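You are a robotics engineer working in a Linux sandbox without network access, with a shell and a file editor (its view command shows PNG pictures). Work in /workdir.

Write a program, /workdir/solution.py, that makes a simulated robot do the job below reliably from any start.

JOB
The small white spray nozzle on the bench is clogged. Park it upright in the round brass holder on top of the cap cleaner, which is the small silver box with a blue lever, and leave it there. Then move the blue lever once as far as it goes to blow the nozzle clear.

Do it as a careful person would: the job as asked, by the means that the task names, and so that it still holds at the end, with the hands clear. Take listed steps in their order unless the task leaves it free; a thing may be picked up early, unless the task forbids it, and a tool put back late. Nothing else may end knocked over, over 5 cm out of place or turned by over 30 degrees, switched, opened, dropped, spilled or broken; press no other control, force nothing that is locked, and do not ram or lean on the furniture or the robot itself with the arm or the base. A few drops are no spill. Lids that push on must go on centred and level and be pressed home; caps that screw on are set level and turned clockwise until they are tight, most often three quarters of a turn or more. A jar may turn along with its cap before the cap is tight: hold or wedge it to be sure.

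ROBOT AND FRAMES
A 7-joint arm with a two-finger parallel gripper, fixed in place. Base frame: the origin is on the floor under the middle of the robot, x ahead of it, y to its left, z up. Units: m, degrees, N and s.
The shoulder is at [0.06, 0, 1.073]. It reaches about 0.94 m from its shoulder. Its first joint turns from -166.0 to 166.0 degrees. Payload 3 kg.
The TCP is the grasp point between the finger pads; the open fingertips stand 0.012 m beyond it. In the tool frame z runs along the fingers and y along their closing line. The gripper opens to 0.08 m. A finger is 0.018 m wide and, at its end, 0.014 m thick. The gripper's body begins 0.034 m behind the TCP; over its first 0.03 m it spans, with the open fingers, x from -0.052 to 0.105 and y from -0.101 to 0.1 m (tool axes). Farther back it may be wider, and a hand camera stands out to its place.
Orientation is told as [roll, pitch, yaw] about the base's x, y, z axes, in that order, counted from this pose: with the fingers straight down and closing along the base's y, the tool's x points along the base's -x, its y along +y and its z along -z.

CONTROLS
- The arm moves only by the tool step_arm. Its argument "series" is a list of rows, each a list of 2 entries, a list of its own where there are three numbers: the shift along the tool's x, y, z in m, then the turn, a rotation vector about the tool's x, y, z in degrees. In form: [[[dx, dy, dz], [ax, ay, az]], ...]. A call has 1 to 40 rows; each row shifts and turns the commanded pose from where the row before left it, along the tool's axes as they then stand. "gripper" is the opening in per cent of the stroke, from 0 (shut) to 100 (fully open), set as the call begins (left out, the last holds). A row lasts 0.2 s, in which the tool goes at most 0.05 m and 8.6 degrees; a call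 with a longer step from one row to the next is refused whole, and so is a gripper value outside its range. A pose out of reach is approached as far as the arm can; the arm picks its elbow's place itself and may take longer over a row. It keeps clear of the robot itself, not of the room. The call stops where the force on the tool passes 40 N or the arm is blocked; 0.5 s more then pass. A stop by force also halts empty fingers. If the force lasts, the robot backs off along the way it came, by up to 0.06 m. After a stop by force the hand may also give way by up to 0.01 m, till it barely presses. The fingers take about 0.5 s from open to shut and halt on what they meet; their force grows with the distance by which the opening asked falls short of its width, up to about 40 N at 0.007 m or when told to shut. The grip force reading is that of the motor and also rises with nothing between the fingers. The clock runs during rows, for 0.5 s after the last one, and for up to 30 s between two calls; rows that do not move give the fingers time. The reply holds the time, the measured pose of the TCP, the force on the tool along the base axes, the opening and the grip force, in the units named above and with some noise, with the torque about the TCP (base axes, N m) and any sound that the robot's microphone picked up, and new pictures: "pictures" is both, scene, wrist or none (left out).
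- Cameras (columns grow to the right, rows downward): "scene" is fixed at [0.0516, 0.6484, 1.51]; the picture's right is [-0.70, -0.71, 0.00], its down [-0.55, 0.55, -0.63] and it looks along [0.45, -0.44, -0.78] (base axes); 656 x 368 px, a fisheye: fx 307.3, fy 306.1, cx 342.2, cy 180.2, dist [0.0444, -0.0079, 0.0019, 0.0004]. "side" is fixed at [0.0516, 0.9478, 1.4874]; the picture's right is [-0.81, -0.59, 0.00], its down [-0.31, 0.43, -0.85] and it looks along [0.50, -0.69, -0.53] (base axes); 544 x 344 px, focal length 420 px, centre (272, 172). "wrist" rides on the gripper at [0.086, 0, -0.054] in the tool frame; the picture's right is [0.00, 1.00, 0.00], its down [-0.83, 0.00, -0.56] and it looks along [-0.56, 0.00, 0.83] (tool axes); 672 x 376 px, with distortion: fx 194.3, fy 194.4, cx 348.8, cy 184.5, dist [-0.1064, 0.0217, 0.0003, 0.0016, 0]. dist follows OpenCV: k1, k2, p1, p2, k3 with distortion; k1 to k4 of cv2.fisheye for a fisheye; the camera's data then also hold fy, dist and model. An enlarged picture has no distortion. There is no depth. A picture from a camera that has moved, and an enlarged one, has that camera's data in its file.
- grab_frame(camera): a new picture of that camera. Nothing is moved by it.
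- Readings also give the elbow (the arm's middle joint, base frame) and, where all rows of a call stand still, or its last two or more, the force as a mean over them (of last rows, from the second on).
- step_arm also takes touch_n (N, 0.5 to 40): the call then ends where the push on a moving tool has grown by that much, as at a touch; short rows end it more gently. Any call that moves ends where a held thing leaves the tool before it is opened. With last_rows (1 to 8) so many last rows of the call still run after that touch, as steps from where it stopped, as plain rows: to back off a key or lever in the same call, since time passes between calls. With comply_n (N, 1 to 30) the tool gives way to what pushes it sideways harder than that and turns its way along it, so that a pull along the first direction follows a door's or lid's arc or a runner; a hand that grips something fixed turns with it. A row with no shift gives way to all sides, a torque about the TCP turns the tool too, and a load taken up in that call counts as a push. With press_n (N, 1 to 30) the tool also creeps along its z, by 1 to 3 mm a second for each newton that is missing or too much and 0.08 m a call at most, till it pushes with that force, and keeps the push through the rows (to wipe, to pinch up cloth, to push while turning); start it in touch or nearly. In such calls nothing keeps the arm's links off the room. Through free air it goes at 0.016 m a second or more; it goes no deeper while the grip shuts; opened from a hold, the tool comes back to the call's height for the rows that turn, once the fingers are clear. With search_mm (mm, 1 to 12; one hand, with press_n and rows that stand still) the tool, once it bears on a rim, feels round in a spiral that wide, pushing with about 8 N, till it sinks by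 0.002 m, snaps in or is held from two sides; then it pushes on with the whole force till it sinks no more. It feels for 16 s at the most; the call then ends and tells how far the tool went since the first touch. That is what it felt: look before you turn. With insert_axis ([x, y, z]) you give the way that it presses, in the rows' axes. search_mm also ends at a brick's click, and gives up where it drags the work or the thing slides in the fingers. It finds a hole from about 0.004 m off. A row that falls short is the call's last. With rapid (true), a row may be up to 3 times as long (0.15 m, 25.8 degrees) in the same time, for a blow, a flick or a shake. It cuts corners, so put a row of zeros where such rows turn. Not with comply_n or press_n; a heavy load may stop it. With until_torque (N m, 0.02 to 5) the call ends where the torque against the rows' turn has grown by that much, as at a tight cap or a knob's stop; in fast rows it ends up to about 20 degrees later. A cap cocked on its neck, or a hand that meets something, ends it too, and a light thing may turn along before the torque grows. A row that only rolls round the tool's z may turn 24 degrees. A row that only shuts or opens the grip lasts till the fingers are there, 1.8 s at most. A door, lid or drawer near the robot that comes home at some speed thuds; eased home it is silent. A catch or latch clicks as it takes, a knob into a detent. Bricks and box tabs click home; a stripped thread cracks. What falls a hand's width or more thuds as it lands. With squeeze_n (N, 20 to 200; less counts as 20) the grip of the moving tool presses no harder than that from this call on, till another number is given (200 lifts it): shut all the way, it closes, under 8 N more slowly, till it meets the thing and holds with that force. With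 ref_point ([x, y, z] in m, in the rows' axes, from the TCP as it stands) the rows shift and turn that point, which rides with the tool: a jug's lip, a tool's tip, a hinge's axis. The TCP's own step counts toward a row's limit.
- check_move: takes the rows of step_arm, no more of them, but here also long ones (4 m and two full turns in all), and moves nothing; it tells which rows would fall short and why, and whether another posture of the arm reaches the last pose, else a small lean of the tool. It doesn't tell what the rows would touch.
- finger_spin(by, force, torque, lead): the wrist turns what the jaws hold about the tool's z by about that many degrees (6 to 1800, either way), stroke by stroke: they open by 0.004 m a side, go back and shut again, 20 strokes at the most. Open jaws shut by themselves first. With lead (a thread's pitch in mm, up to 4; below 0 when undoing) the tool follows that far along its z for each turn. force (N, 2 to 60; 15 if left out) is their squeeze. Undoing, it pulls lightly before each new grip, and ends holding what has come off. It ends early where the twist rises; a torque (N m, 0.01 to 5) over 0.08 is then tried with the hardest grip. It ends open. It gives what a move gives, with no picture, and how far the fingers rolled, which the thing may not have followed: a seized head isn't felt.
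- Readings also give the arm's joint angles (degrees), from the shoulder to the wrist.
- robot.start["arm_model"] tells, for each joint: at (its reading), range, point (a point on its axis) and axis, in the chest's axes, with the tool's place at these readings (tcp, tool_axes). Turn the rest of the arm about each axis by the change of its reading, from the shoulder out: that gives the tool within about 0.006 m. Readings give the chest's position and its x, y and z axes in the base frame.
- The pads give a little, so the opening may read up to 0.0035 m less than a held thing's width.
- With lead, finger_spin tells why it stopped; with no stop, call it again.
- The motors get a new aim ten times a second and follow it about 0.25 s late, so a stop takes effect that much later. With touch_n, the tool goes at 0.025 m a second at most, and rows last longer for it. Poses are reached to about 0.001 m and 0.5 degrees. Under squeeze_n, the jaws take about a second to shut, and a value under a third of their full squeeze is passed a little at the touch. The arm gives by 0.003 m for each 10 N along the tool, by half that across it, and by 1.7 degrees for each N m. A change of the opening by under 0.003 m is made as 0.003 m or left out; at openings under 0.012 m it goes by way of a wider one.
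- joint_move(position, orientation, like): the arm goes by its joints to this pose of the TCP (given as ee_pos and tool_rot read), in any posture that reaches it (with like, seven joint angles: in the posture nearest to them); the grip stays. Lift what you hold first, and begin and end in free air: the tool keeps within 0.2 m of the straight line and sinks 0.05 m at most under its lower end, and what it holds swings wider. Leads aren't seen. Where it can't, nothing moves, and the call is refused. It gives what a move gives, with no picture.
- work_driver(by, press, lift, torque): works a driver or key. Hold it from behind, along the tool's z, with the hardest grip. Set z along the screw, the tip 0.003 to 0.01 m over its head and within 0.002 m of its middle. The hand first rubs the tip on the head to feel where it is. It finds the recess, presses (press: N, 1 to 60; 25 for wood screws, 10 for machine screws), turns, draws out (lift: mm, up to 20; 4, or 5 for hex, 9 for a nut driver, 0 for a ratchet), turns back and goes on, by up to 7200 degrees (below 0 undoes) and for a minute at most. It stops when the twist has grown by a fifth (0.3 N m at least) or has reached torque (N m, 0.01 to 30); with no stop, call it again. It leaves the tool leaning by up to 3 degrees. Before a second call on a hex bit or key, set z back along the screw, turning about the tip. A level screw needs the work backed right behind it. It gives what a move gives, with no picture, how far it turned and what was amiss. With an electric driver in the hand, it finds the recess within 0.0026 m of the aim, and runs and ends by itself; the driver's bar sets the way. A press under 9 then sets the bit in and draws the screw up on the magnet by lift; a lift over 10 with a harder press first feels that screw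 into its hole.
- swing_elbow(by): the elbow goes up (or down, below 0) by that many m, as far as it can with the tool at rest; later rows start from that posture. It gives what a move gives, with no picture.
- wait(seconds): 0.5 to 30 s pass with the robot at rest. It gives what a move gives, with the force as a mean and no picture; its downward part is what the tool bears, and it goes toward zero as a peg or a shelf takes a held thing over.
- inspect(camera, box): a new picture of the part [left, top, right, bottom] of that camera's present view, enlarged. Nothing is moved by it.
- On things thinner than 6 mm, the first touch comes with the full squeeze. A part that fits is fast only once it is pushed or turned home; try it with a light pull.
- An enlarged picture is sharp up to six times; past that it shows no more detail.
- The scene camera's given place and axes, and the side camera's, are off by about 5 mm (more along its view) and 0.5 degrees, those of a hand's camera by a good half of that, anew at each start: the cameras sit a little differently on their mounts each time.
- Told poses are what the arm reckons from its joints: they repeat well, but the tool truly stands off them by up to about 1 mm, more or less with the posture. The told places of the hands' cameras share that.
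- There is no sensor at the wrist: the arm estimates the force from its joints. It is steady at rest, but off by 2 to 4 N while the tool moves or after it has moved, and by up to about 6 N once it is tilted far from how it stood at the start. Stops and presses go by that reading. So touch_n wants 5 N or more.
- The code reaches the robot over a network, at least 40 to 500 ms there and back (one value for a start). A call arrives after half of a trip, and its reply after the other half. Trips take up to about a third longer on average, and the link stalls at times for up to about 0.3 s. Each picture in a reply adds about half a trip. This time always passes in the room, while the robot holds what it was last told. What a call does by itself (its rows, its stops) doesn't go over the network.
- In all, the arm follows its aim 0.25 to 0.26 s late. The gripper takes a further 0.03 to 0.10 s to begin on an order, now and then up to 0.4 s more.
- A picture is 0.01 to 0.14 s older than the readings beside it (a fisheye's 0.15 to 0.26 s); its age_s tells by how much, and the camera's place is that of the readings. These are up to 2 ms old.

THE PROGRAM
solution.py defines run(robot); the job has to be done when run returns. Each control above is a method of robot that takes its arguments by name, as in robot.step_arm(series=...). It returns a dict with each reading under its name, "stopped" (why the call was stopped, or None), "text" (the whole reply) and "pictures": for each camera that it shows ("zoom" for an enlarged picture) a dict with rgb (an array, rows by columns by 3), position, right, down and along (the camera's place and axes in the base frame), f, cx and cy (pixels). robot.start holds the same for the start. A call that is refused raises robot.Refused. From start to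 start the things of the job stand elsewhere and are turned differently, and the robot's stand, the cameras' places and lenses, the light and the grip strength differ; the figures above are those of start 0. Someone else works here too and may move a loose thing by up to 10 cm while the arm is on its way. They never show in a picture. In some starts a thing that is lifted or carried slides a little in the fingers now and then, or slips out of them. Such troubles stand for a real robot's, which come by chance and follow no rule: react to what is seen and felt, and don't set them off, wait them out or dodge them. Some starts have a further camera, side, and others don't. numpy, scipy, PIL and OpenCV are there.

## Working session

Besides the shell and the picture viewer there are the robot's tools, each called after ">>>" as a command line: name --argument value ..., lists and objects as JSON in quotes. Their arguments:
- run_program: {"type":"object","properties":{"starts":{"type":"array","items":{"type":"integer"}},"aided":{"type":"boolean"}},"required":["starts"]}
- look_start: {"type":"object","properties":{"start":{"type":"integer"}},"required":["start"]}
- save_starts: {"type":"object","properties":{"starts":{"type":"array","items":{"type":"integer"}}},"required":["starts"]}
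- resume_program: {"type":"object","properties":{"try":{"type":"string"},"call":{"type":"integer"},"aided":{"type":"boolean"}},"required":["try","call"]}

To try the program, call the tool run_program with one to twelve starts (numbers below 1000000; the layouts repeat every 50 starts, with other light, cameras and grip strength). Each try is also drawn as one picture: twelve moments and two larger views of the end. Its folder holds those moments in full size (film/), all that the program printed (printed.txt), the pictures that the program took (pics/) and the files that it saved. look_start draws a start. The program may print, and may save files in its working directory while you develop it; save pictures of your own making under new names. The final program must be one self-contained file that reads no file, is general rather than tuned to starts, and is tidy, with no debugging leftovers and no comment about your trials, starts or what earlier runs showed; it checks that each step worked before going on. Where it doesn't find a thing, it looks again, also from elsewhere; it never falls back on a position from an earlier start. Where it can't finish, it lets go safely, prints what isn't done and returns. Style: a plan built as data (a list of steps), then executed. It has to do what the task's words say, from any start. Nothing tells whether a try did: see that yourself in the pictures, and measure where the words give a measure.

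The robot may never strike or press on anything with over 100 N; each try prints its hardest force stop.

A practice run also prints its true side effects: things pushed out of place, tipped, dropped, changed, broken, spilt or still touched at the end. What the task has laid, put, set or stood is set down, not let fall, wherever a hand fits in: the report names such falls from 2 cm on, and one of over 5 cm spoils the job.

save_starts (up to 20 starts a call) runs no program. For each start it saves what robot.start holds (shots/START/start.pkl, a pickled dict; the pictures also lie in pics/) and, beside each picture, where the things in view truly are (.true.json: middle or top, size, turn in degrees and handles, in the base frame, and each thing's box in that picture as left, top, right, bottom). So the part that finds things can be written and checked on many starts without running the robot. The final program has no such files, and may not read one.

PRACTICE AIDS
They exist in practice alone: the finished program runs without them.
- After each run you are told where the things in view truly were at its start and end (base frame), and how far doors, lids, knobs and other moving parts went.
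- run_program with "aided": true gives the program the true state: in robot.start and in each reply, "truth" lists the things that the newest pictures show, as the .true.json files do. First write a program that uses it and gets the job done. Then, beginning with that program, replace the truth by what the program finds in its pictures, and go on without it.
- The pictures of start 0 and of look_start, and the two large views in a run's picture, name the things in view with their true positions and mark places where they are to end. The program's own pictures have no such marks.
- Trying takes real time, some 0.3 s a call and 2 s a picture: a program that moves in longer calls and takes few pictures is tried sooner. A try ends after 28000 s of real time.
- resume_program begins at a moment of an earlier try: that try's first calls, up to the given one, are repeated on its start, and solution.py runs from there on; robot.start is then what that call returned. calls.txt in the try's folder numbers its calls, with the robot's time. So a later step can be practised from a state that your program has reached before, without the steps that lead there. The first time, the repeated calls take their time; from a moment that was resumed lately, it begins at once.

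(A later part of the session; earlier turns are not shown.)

View /workdir/pics/mside0.png

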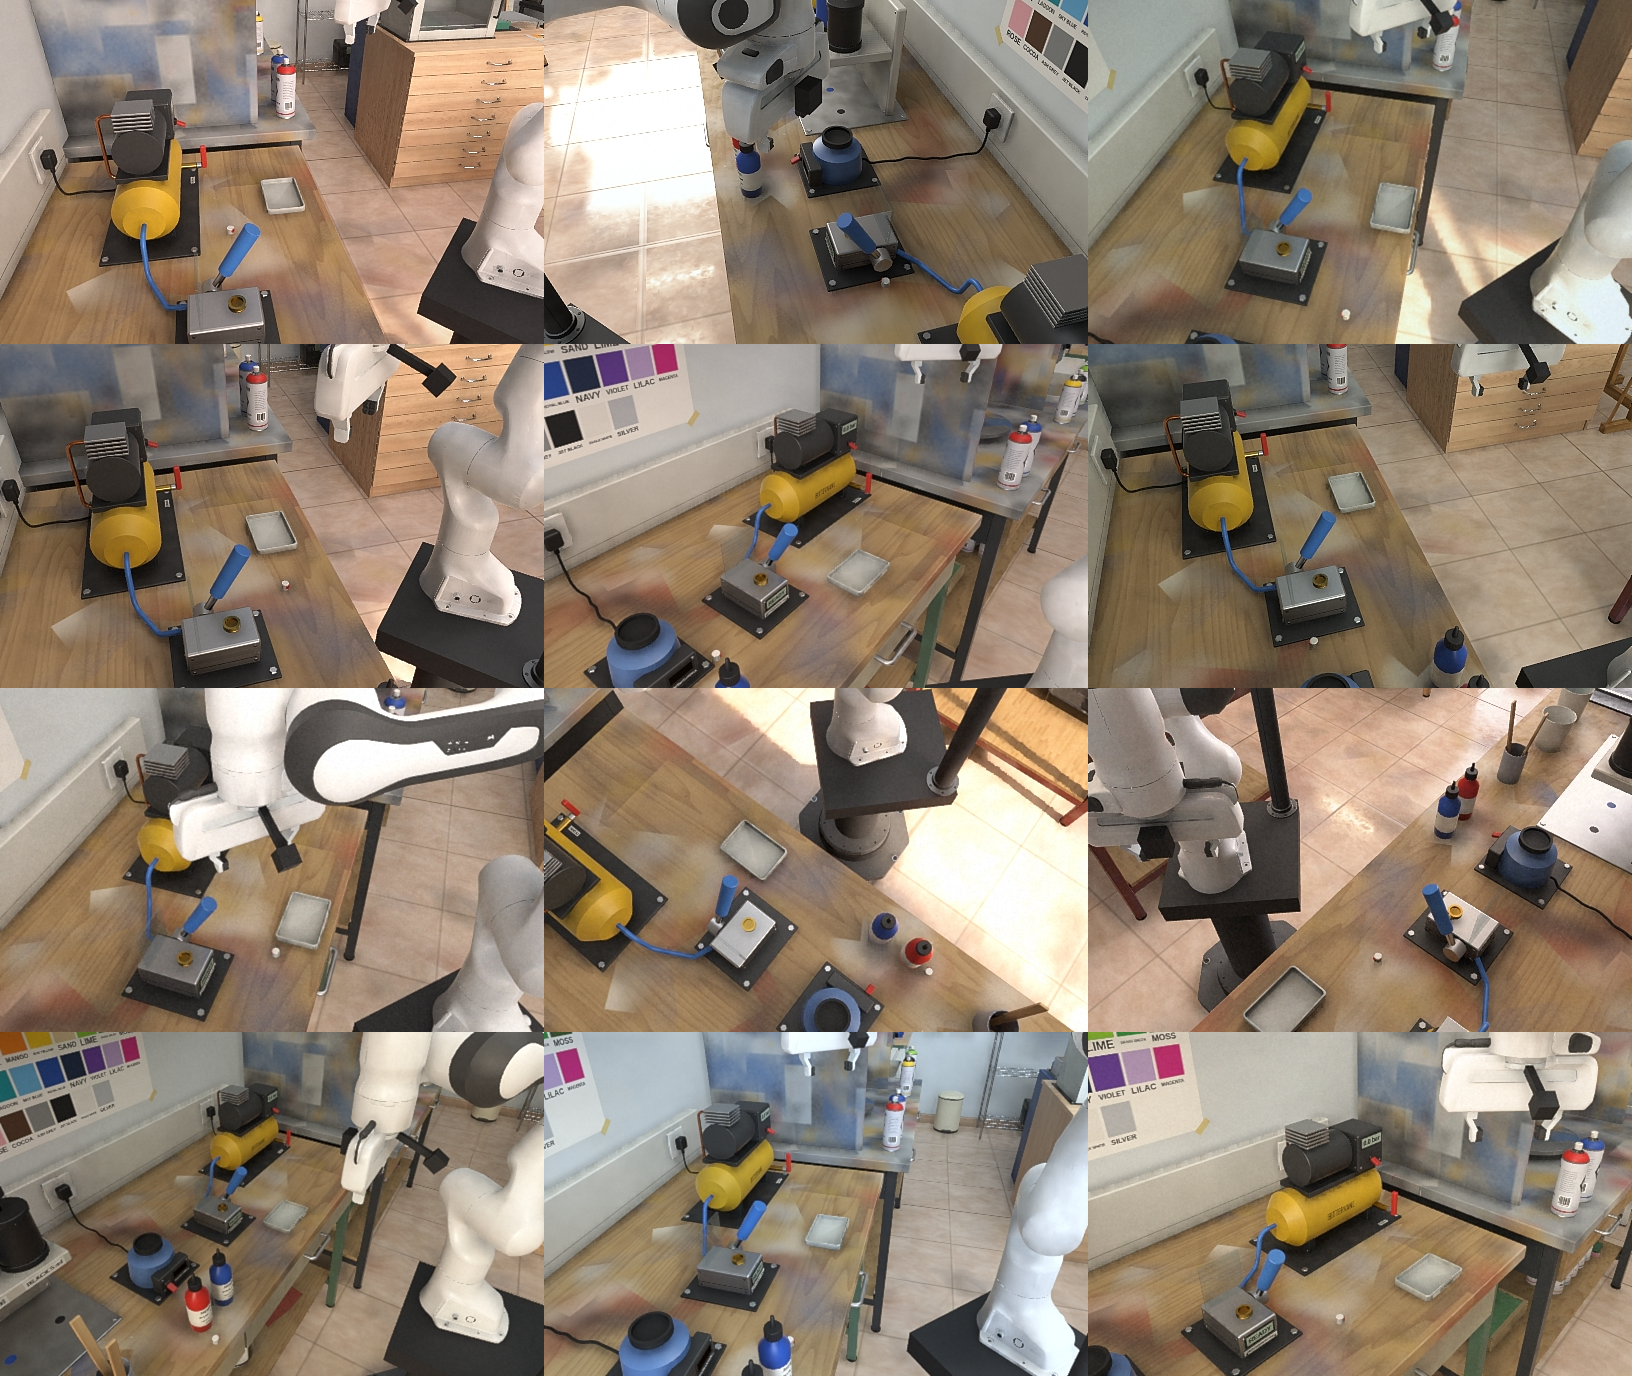

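View /workdir/pics/mwrist0.png

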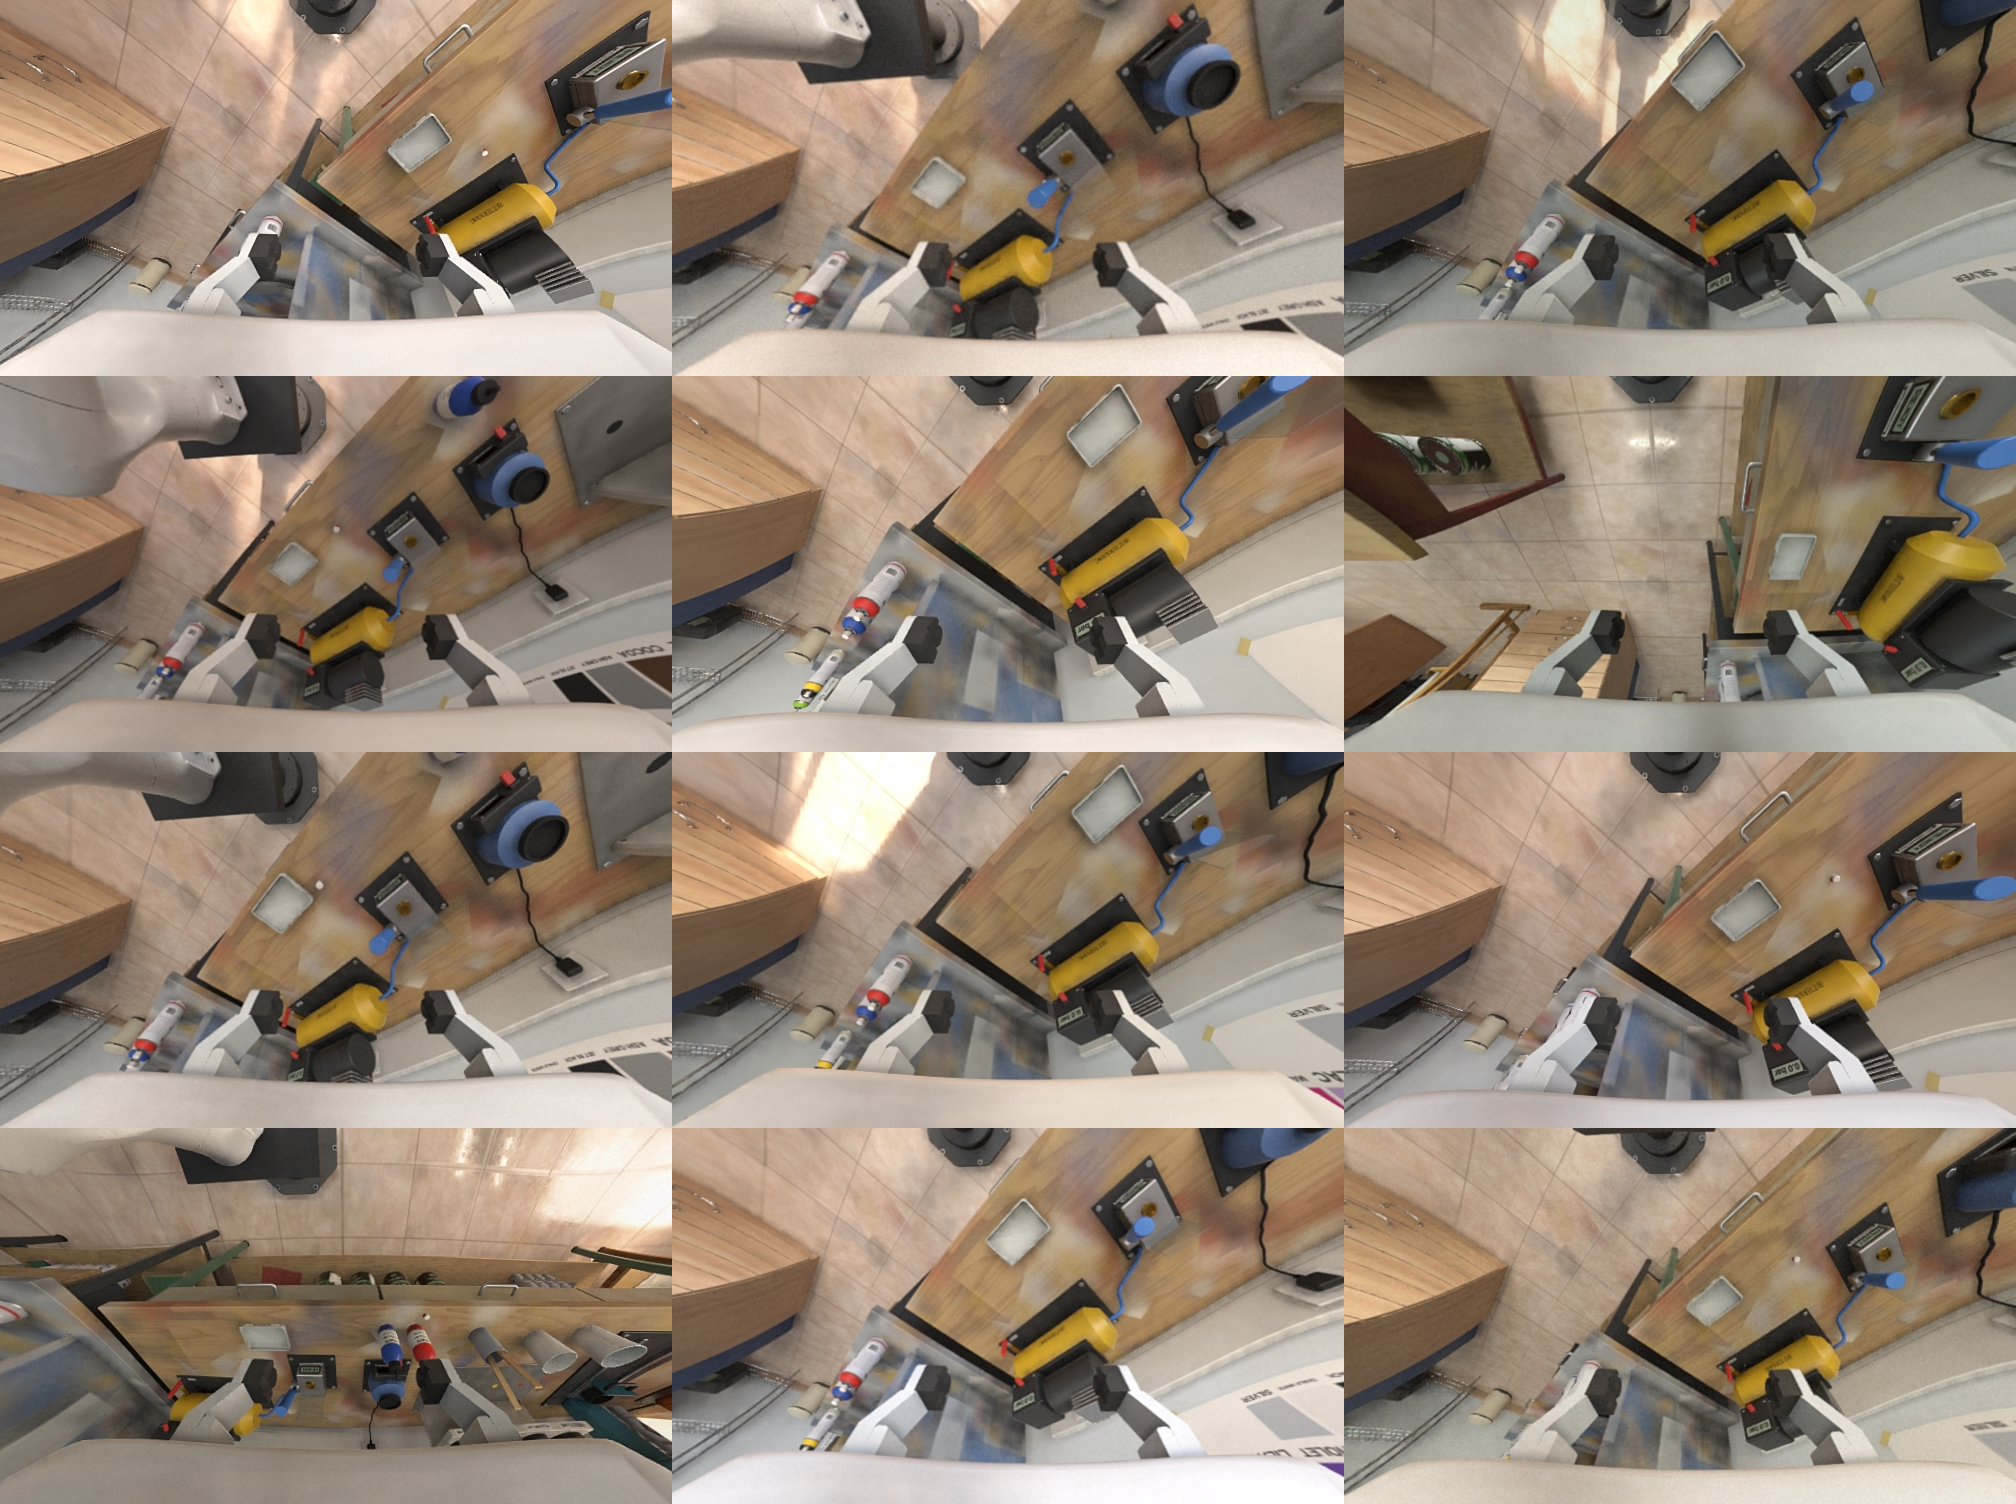

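```bash
cd /workdir; mkdir -p dev; cat > dev/base.py <<'E'
import numpy as np, cv2, pickle
from scipy.spatial.transform import Rotation as Rot
R0=np.diag([-1.,1.,-1.])
def rot_of(rpy): return Rot.from_euler('xyz',rpy,degrees=True).as_matrix()@R0
def down(yaw,tilt=0):
    return Rot.from_euler('z',yaw,degrees=True).as_matrix()@Rot.from_euler('y',tilt,degrees=True).as_matrix()@R0
class Arm:
    def __init__(s,robot):
        s.r=robot; s.note(robot.start)
    def note(s,rep):
        s.last=rep; s.p=np.array(rep['ee_pos'],float); s.R=rot_of(rep['tool_rot']); return rep
    def rows(s,p,R,step=0.04,turn=8):
        rv=Rot.from_matrix(s.R.T@R).as_rotvec()
        n=max(1,int(np.ceil(max(np.linalg.norm(p-s.p)/step,np.degrees(np.linalg.norm(rv))/turn))))
        out=[];Rk=s.R
        for k in range(n):
            out.append([(Rk.T@(p-s.p)/n).tolist(),np.degrees(rv/n).tolist()])
            Rk=Rk@Rot.from_rotvec(rv/n).as_matrix()
        return out
    def go(s,p,R=None,step=0.04,**kw):
        R=s.R if R is None else R
        rows=s.rows(np.array(p,float),R,step)
        rep=s.note(s.r.step_arm(series=rows,**kw))
        print('go',np.round(p,4),'->',s.p,rep['tool_rot'],'F',rep['wrist_force'],'gap',rep['finger_gap'],rep['stopped'],rep['joint angles'])
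        return rep
def truth(rep):
    return {t['name']:t for t in (rep['truth'] if isinstance(rep['truth'],list) else rep['truth']['things'])}
def project(c,P):
    P=np.atleast_2d(P)-c['position']
    x=P@c['right']/(P@c['along']);y=P@c['down']/(P@c['along'])
    if c.get('model')=='radial':
        k1,k2,p1,p2,k3=c['dist'];r=x*x+y*y;g=1+k1*r+k2*r*r+k3*r**3
        x,y=x*g+2*p1*x*y+p2*(r+2*x*x),y*g+p1*(r+2*y*y)+2*p2*x*y
    return np.stack([c['f']*x+c['cx'],c.get('fy',c['f'])*y+c['cy']],1)
E
cat dev/base.py > solution.py; cat >> solution.py <<'E'
def run(robot):
    a=Arm(robot); print(robot.start['truth'])
    T=truth(robot.start)
    sp=np.array(T['cap cleaner spigot']['top']); nz=np.array(T['clogged nozzle']['centre'])
    def zoom(P,w):
        c=robot.grab_frame(camera='wrist')['pictures']['wrist']
        u,v=project(c,P)[0]
        z=robot.inspect(camera='wrist',box=[int(u-w),int(v-w),int(u+w),int(v+w)])
        print(z['text']); print({k:(v.shape if k=='rgb' else v) for k,v in z['pictures']['zoom'].items()})
    a.go([*(sp[:2]-[0.03,0.03]),1.15],down(45)); zoom(sp,60)
    a.go([*(sp[:2]),1.1],down(-45)); zoom(sp,60)
    a.go([*(sp[:2]+[-0.03,0.03]),1.0],down(-45)); zoom(sp,40)
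    a.go([*(sp[:2]+[-0.03,0.03]),1.15],down(-45))
    a.go([*(nz[:2]-[0.03,0.03]),1.15],down(45)); zoom(nz,30)
    a.go([*(nz[:2]-[0.04,0.04]),1.0],down(45)); zoom(nz,30)
    a.go([*(nz[:2]-[0.04,0.04]),0.92],down(45)); zoom(nz,30)
    a.go([*(nz[:2]-[0.04,0.04]),1.15],down(45))
E
```

```text
(no output)
```

>>> run_program --starts '[0]' --aided true

```text
start 0: the program ran to its end; ended at 21 s after 20 calls; force stops 1, the hardest at 40 N; side effects: none; picture: runs/003_start0/film.png
truly, at the start (base frame, m): clogged nozzle middle [0.543, 0.424, 0.887], turned -87.0 degrees; cap cleaner spigot top [0.368, 0.608, 0.944], turned -135.0 degrees; cap cleaner air lever middle [0.412, 0.573, 0.977], turned to -0.0 degrees (shut 0.0, open 35.0); clogged caps dish middle [0.526, 0.252, 0.888], turned -45.0 degrees
truly, at the end (base frame, m): clogged nozzle middle [0.543, 0.424, 0.887], turned -87.0 degrees; cap cleaner spigot top [0.368, 0.608, 0.944], turned -135.0 degrees; cap cleaner air lever middle [0.412, 0.573, 0.977], turned to -0.0 degrees (shut 0.0, open 35.0); compressor switch middle [0.747, 0.351, 1.059], turned to -0.0 degrees (shut 0.0, open 50.0); clogged caps dish middle [0.526, 0.252, 0.888], turned -45.0 degrees; compressor drain valve middle [0.731, 0.306, 0.949], turned to 0.0 degrees (shut 0.0, open 90.0); right aerosol bench drawer middle [0.473, 0.473, 0.747], slid to 0.0 (shut 0.0, open 0.36)
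truly, parts that move: cap cleaner air lever turns from 0 (shut) to 35 (open) degrees: -0 at the start, -0 to -0 on the way, -0 at the end; ink mixer cup slides from 0 (shut) to 5 (open) mm: -0 at the start, -0 to -0 on the way, -0 at the end; ink mixer switch turns from 0 (shut) to 50 (open) degrees: -0 at the start, -0 to -0 on the way, -0 at the end; right aerosol bench drawer slides from 0 (shut) to 360 (open) mm: 0 at the start, 0 to 0 on the way, 0 at the end; compressor switch turns from 0 (shut) to 50 (open) degrees: -0 at the start, -0 to -0 on the way, -0 at the end; compressor drain valve turns from 0 (shut) to 90 (open) degrees: 0 at the start, 0 to 0 on the way, 0 at the end
 cy of its own
{'position': array([0.3065, 0.6701, 1.1526]), 'right': array([ 0.7054,  0.7088, -0.0017]), 'down': array([ 0.5868, -0.5827,  0.5623]), 'along': array([ 0.3975, -0.3976, -0.827 ]), 'f': 590.6, 'cx': 339.1, 'cy': 314.5, 'age_s': 0.043, 'rgb': (378, 672, 3)}
go [0.338 0.638 1.   ] -> [0.3449 0.6315 1.0248] [0.1, 0.0, -45.0] F [-0.2, 0.3, 2.1] gap 0.08 stopped in row 3: the force on the tool passed its limit at 40 N (the readings are from after the stop); the commanded pose is now the measured one [47.6, 29.6, 22.8, 86.2, -12.2, 66.5, 117.5]
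4.65 times; it has an f, cx and cy of its own
{'position': array([0.2839, 0.6927, 1.0793]), 'right': array([ 7.059e-01,  7.083e-01, -1.000e-04]), 'down': array([ 0.5858, -0.5838,  0.5622]), 'along': array([ 0.3981, -0.3969, -0.8271]), 'f': 904.0, 'cx': 340.2, 'cy': 72.6, 'age_s': 0.037, 'rgb': (378, 672, 3)}
go [0.338 0.638 1.15 ] -> [0.3382 0.6387 1.1504] [-0.1, 0.0, -44.9] F [0.3, -0.1, 1.8] gap 0.08 None [50.3, 28.9, 23.2, 68.5, -11.0, 84.7, 116.8]
go [0.513 0.394 1.15 ] -> [0.5128 0.3935 1.151 ] [0.1, 0.0, 45.2] F [0.8, 1.7, 0.7] gap 0.08 None [19.2, 7.4, 23.2, 98.0, -2.9, 75.2, -2.2]
6.15 times; it has an f, cx and cy of its own
{'position': array([0.4516, 0.333 , 1.2054]), 'right': array([-7.069e-01,  7.073e-01, -4.000e-04]), 'down': array([0.585 , 0.5849, 0.5619]), 'along': array([ 0.3976,  0.3969, -0.8272]), 'f': 1195.6, 'cx': 341.3, 'cy': 454.5, 'age_s': 0.051, 'rgb': (378, 672, 3)}
go [0.503 0.384 1.   ] -> [0.5029 0.3835 1.0004] [-0.1, 0.0, 44.9] F [0.1, 0.9, 1.2] gap 0.08 None [19.4, 11.5, 22.4, 115.6, -5.5, 53.9, -0.3]
6.24 times; it has an f, cx and cy of its own
{'position': array([0.4419, 0.3227, 1.0543]), 'right': array([-0.7066,  0.7076, -0.0009]), 'down': array([0.5849, 0.5848, 0.5621]), 'along': array([ 0.3982,  0.3967, -0.8271]), 'f': 1211.6, 'cx': 334.8, 'cy': 53.3, 'age_s': 0.035, 'rgb': (378, 672, 3)}
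go [0.503 0.384 0.92 ] -> [0.5032 0.3836 0.9198] [-0.1, 0.0, 44.9] F [0.2, 0.8, 1.7] gap 0.08 None [20.7, 18.9, 20.8, 118.8, -9.6, 43.9, 2.5]
5.87 times; it has an f, cx and cy of its own
{'position': array([0.4418, 0.323 , 0.9738]), 'right': array([-7.069e-01,  7.073e-01, -5.000e-04]), 'down': array([0.5851, 0.5851, 0.5615]), 'along': array([ 0.3975,  0.3967, -0.8275]), 'f': 1139.7, 'cx': 341.7, 'cy': -334.3, 'age_s': 0.052, 'rgb': (378, 672, 3)}
go [0.503 0.384 1.15 ] -> [0.5029 0.3845 1.1504] [0.0, 0.0, 44.9] F [-1.0, 0.1, 0.2] gap 0.08 None [18.9, 4.8, 22.9, 101.3, -2.0, 74.4, -2.6]
```

```bash
cd /workdir; ls runs/003_start0/* ; head -c 2500 runs/003_start0/printed.txt; cat > dev/mont.py <<'E'
import sys
from PIL import Image
out=sys.argv[1];cols=int(sys.argv[2]);sc=float(sys.argv[3]);fs=sys.argv[4:]
ims=[Image.open(f).convert('RGB') for f in fs]
ims=[i.resize((int(i.width*sc),int(i.height*sc)),Image.LANCZOS) if sc!=1 else i for i in ims]
w=max(i.width for i in ims);h=max(i.height for i in ims)
W=Image.new('RGB',(w*cols,h*((len(ims)+cols-1)//cols)))
for k,i in enumerate(ims): W.paste(i,(w*(k%cols),h*(k//cols)))
W.save(out)
E
python3 dev/mont.py pics/a.png 2 1 $(ls runs/003_start0/pics/*.png | grep -v 000_ | head -6); python3 dev/mont.py pics/b.png 2 1 $(ls runs/003_start0/pics/*.png | grep -v 000_| tail -6)
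```

```text
runs/003_start0/calls.txt
runs/003_start0/film.png
runs/003_start0/printed.txt
runs/003_start0/solution.py

runs/003_start0/film:
00_0s.png
01_0s.png
02_8s.png
03_8s.png
04_8s.png
05_15s.png
06_15s.png
07_21s.png
08_21s.png
09_21s.png
10_21s.png
11_21s.png

runs/003_start0/pics:
000_scene.json
000_scene.png
000_side.json
000_side.png
000_wrist.json
000_wrist.png
002_wrist.json
002_wrist.png
003_zoom.json
003_zoom.png
006_wrist.json
006_wrist.png
007_zoom.json
007_zoom.png
009_wrist.json
009_wrist.png
010_zoom.json
010_zoom.png
014_wrist.json
014_wrist.png
015_zoom.json
015_zoom.png
017_wrist.json
017_wrist.png
018_zoom.json
018_zoom.png
020_wrist.json
020_wrist.png
021_zoom.json
021_zoom.png
[{'name': 'clogged nozzle', 'centre': [0.543, 0.424, 0.887], 'size': [0.015, 0.014, 0.015], 'yaw': -87.0, 'tilt': 0, 'foot_top_z': [0.88, 0.895]}, {'name': 'cap cleaner spigot', 'top': [0.368, 0.608, 0.944], 'size': [0.021, 0.021], 'yaw': -135.0}, {'name': 'cap cleaner air lever', 'centre': [0.412, 0.573, 0.977], 'handles': [[0.4, 0.561, 1.007]], 'moves': 'turns', 'axis': [0.71, -0.71, 0.0], 'pivot': [0.436, 0.597, 0.92], 'now': -0.0, 'shut_open': [0.0, 35.0]}, {'name': 'clogged caps dish', 'centre': [0.526, 0.252, 0.888], 'size': [0.13, 0.09, 0.016], 'yaw': -45.0, 'tilt': 0, 'foot_top_z': [0.88, 0.896]}]
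go [0.338 0.578 1.15 ] -> [0.3383 0.5772 1.151 ] [-0.2, -0.1, 44.9] F [0.5, 1.5, 1.1] gap 0.08 None [32.8, 17.8, 37.4, 87.2, -11.2, 78.7, 26.2]
3.06 times; it has an f, cx and cy of its own
{'position': array([0.277 , 0.517 , 1.2049]), 'right': array([-0.7064,  0.7078, -0.0039]), 'down': array([0.5828, 0.5848, 0.5642]), 'along': array([ 0.4016,  0.3963, -0.8256]), 'f': 593.9, 'cx': 335.7, 'cy': 279.8, 'age_s': 0.028, 'rgb': (378, 672, 3)}
go [0.368 0.608 1.1  ] -> [0.3674 0.6087 1.0995] [-0.1, 0.0, -44.9] F [-0.7, 1.8, 0.2] gap 0.08 None [44.8, 25.2, 23.5, 81.7, -10.1, 75.2, 113.8]
3.04 times; it has an f, cx and cy of its own
{'position': array([0.3065, 0.6701, 1.1526]), 'right': array([ 0.7054,  0.7088, -0.0017]), 'down': array([ 0.5868, -0.5827,  0.5623]), 'along': array([ 0.3975, -0.3976, -0.827 ]), 'f': 590.6, 'cx': 339.1, 'cy': 314.5, 'age_s': 0.043, 'rgb': (378, 672, 3)}
go [0.338 0.638 1.   ] -> [0.3449 0.6315 1.0248] [0.1, 0.0, -45.0] F [-0.2, 0.3, 2.1] gap 0.08 stopped in row 3: the force on the tool passed its limit at 40 N (the readings are from after the stop); the commanded pose is now the measured one [47.6, 29.6, 22.8, 86.2, -12.2, 66.5, 117.5]
4.65 times; it has an f, cx and cy of its own
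{'position': array([0.2839, 0.6927, 1.0793]), 'right': array([ 7.059e-01,  7.083e-01, -1.000e-04]), 'down': array([ 0.5858, -0.5838,  0.5622]), 'along': array([ 0.3981, -0.3969, -0.8271]), 'f': 904.0, 'cx': 340.2, 'cy': 72.6, 'age_s': 0.037, 'rgb': (378, 672, 3)}
go [0.338 0.638 1.15 ] -> [0.3382 0.6387 1.1504] [-0.1, 0.0, -44.9] F [0.3, -0.1, 1.8] gap 0.08 None [50.3, 28.9, 23.2, 68.5, -11.0, 84.7, 116.8]
go [0.513 0.394 1.15 ] -> [0.5128 0.3935 1.151 ] [0.1, 0.0, 45.2] F [0.8, 1.7, 0.7] gap 0.08 None [19.2, 7.4, 23.2, 98.0, -2.9, 75.2, -2.2]
6.15 times; it has an f, cx and cy of its own
{'position': array([0.4516, 0.333 , 1.2054]), 'right': array([-7.0
```

View /workdir/pics/a.png

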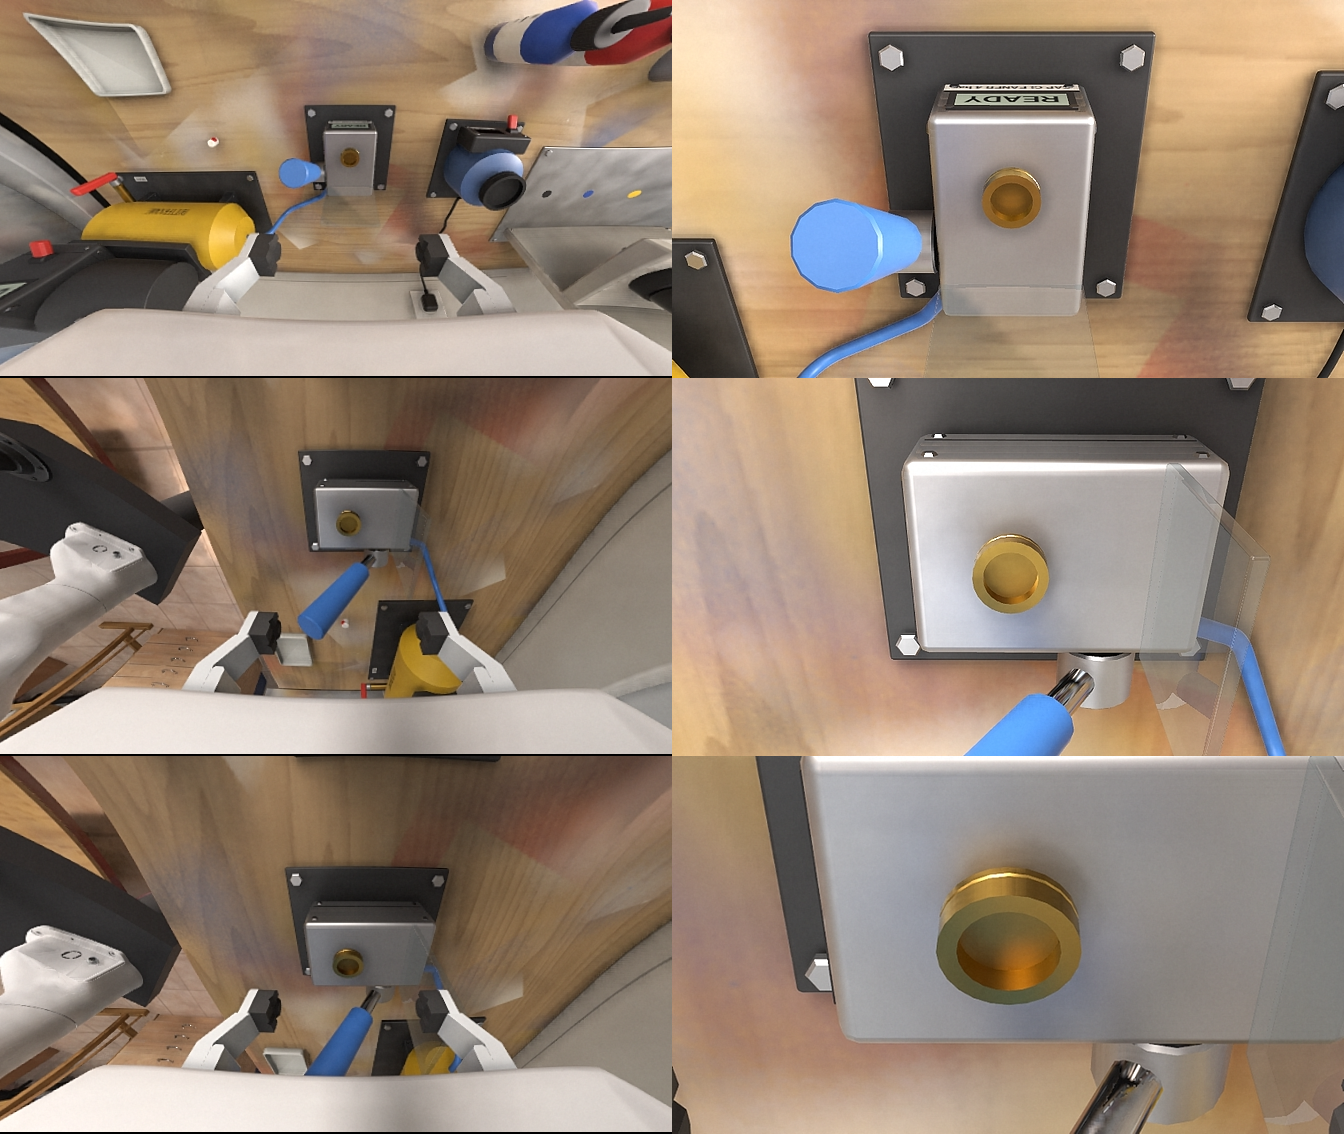

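View /workdir/pics/b.png

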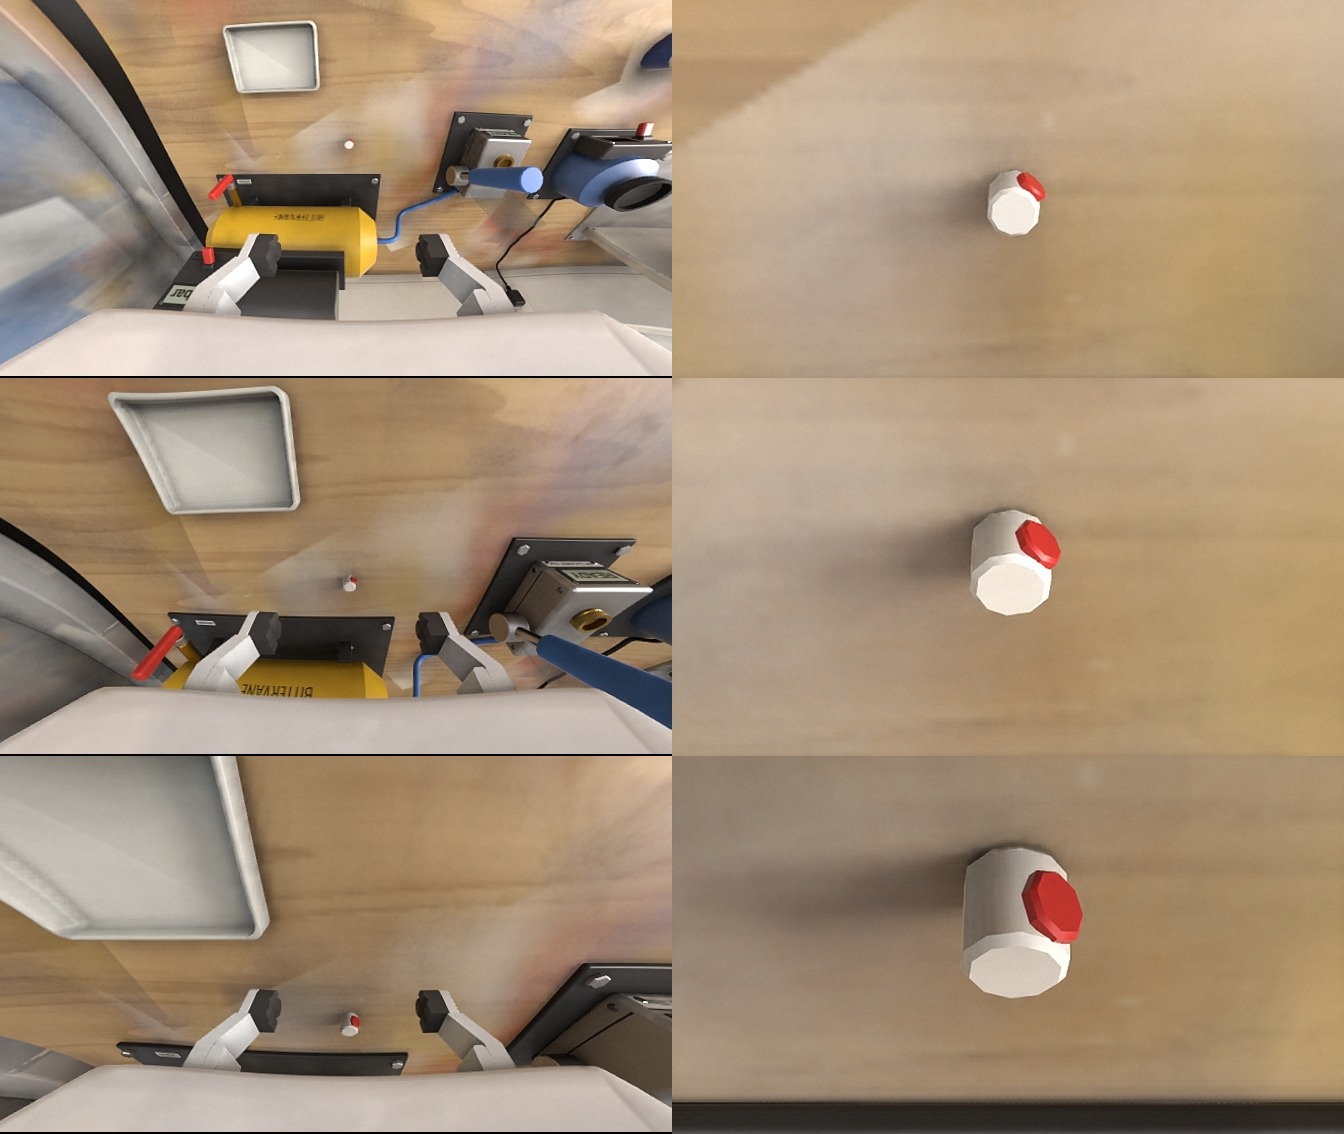

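```bash
cd /workdir; cat > dev/meas.py <<'E'
import json,numpy as np
def cam(p):
    c=json.load(open(p)); return {k:(np.array(v) if isinstance(v,list) else v) for k,v in c.items()}
def ray(c,u,v):
    d=c['along']+c['right']*(u-c['cx'])/c['f']+c['down']*(v-c['cy'])/c['f']; return d/np.linalg.norm(d)
def onz(c,u,v,z):
    d=ray(c,u,v); return c['position']+d*(z-c['position'][2])/d[2]
def tri(obs):
    A=np.zeros((3,3));b=np.zeros(3)
    for c,u,v in obs:
        d=ray(c,u,v);M=np.eye(3)-np.outer(d,d);A+=M;b+=M@c['position']
    return np.linalg.solve(A,b)
E
cat > dev/m1.py <<'E'
from meas import *
D='runs/003_start0/pics/'
a,b,c=[cam(D+n+'_zoom.json') for n in('003','007','010')]
o=np.array([0.368,0.608,0]);U=np.array([1,-1,0])/2**.5;V=np.array([1,1,0])/2**.5
def L(p): return np.round([(p-o)@U,(p-o)@V,p[2]],4)
print('rim',L(tri([(a,340,199),(b,338,199),(c,337,192)])))
print('box front-left',L(tri([(a,422,118),(b,233,88)])))
print('box front-right',L(tri([(a,258,118),(b,246,273),(c,174,283)])))
print('box back-left',L(tri([(a,408,314),(b,556,88)])))
print('plate front-left',L(tri([(a,483,33),(b,184,-40)])), L(onz(a,483,33,.884)),L(onz(a,197,33,.884)),L(onz(a,452,298,.884)),L(onz(a,228,298,.884)))
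for n,(u,v) in dict(fl=(460,58),fr=(219,58),bl=(434,289),br=(243,288)).items(): print('bolt',n,L(onz(a,u,v,.888)))
for z in (.935,.94): print('guard foot',L(onz(b,497,88,z)),L(onz(b,468,273,z)),L(onz(b,507,88,z)))
for z in (1.0,1.02,1.03,1.04,1.05): print('guard top',L(onz(b,583,179,z)),L(onz(b,597,179,z)))
for z in (0.944,0.95):
  print('rim',L(onz(c,265,192,z)),L(onz(c,409,192,z)),L(onz(c,285,192,z)),L(onz(c,388,192,z)))
for z in (1.03,1.04,1.05): print('lever end',L(onz(a,119,245,z)),L(onz(a,207,245,z)))
E
cd dev; ln -sf ../runs runs; python3 m1.py; cd ..; cat runs/003_start0/calls.txt | cut -c1-150 | head -12
```

```text
rim [-6.000e-04  0.000e+00  9.472e-01]
box front-left [-0.0378 -0.0367  0.9402]
box front-right [ 0.0366 -0.0373  0.9375]
box back-left [-0.0387  0.0736  0.943 ]
plate front-left [-0.0729 -0.0612  0.8839] [-0.0737 -0.0617  0.884 ] [ 0.0721 -0.0618  0.884 ] [-0.0762  0.1052  0.884 ] [0.0735 0.1055 0.884 ]
bolt fl [-0.0626 -0.0504  0.888 ]
bolt fr [ 0.0614 -0.0505  0.888 ]
bolt bl [-0.0627  0.095   0.888 ]
bolt br [0.062  0.0945 0.888 ]
guard foot [-0.0364  0.0559  0.935 ] [0.039  0.0551 0.935 ] [-0.0364  0.0595  0.935 ]
guard foot [-0.0376  0.0547  0.94  ] [0.0361 0.0539 0.94  ] [-0.0376  0.0581  0.94  ]
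guard top [-0.0281  0.0662  1.    ] [-0.0282  0.07    1.    ]
guard top [-0.0359  0.0576  1.02  ] [-0.0359  0.0608  1.02  ]
guard top [-0.0398  0.0533  1.03  ] [-0.0398  0.0563  1.03  ]
guard top [-0.0437  0.0489  1.04  ] [-0.0437  0.0517  1.04  ]
guard top [-0.0476  0.0446  1.05  ] [-0.0476  0.0472  1.05  ]
rim [ 0.0013 -0.0143  0.944 ] [0.0013 0.0143 0.944 ] [ 0.0013 -0.0104  0.944 ] [0.0013 0.0101 0.944 ]
rim [-0.004  -0.0137  0.95  ] [-0.0041  0.0137  0.95  ] [-0.004  -0.0099  0.95  ] [-0.0041  0.0097  0.95  ]
lever end [ 0.0752 -0.0235  1.03  ] [ 0.045  -0.0236  1.03  ]
lever end [ 0.0709 -0.0295  1.04  ] [ 0.0424 -0.0296  1.04  ]
lever end [ 0.0666 -0.0356  1.05  ] [ 0.0398 -0.0356  1.05  ]
1 4.0 s step_arm
2 4.2 s grab_frame
3 4.4 s inspect
4 8.3 s step_arm
5 8.4 s grab_frame
6 8.7 s inspect
7 10.1 s step_arm
8 10.3 s grab_frame
9 10.5 s inspect
10 12.0 s step_arm
11 15.1 s step_arm
12 15.2 s grab_frame
```

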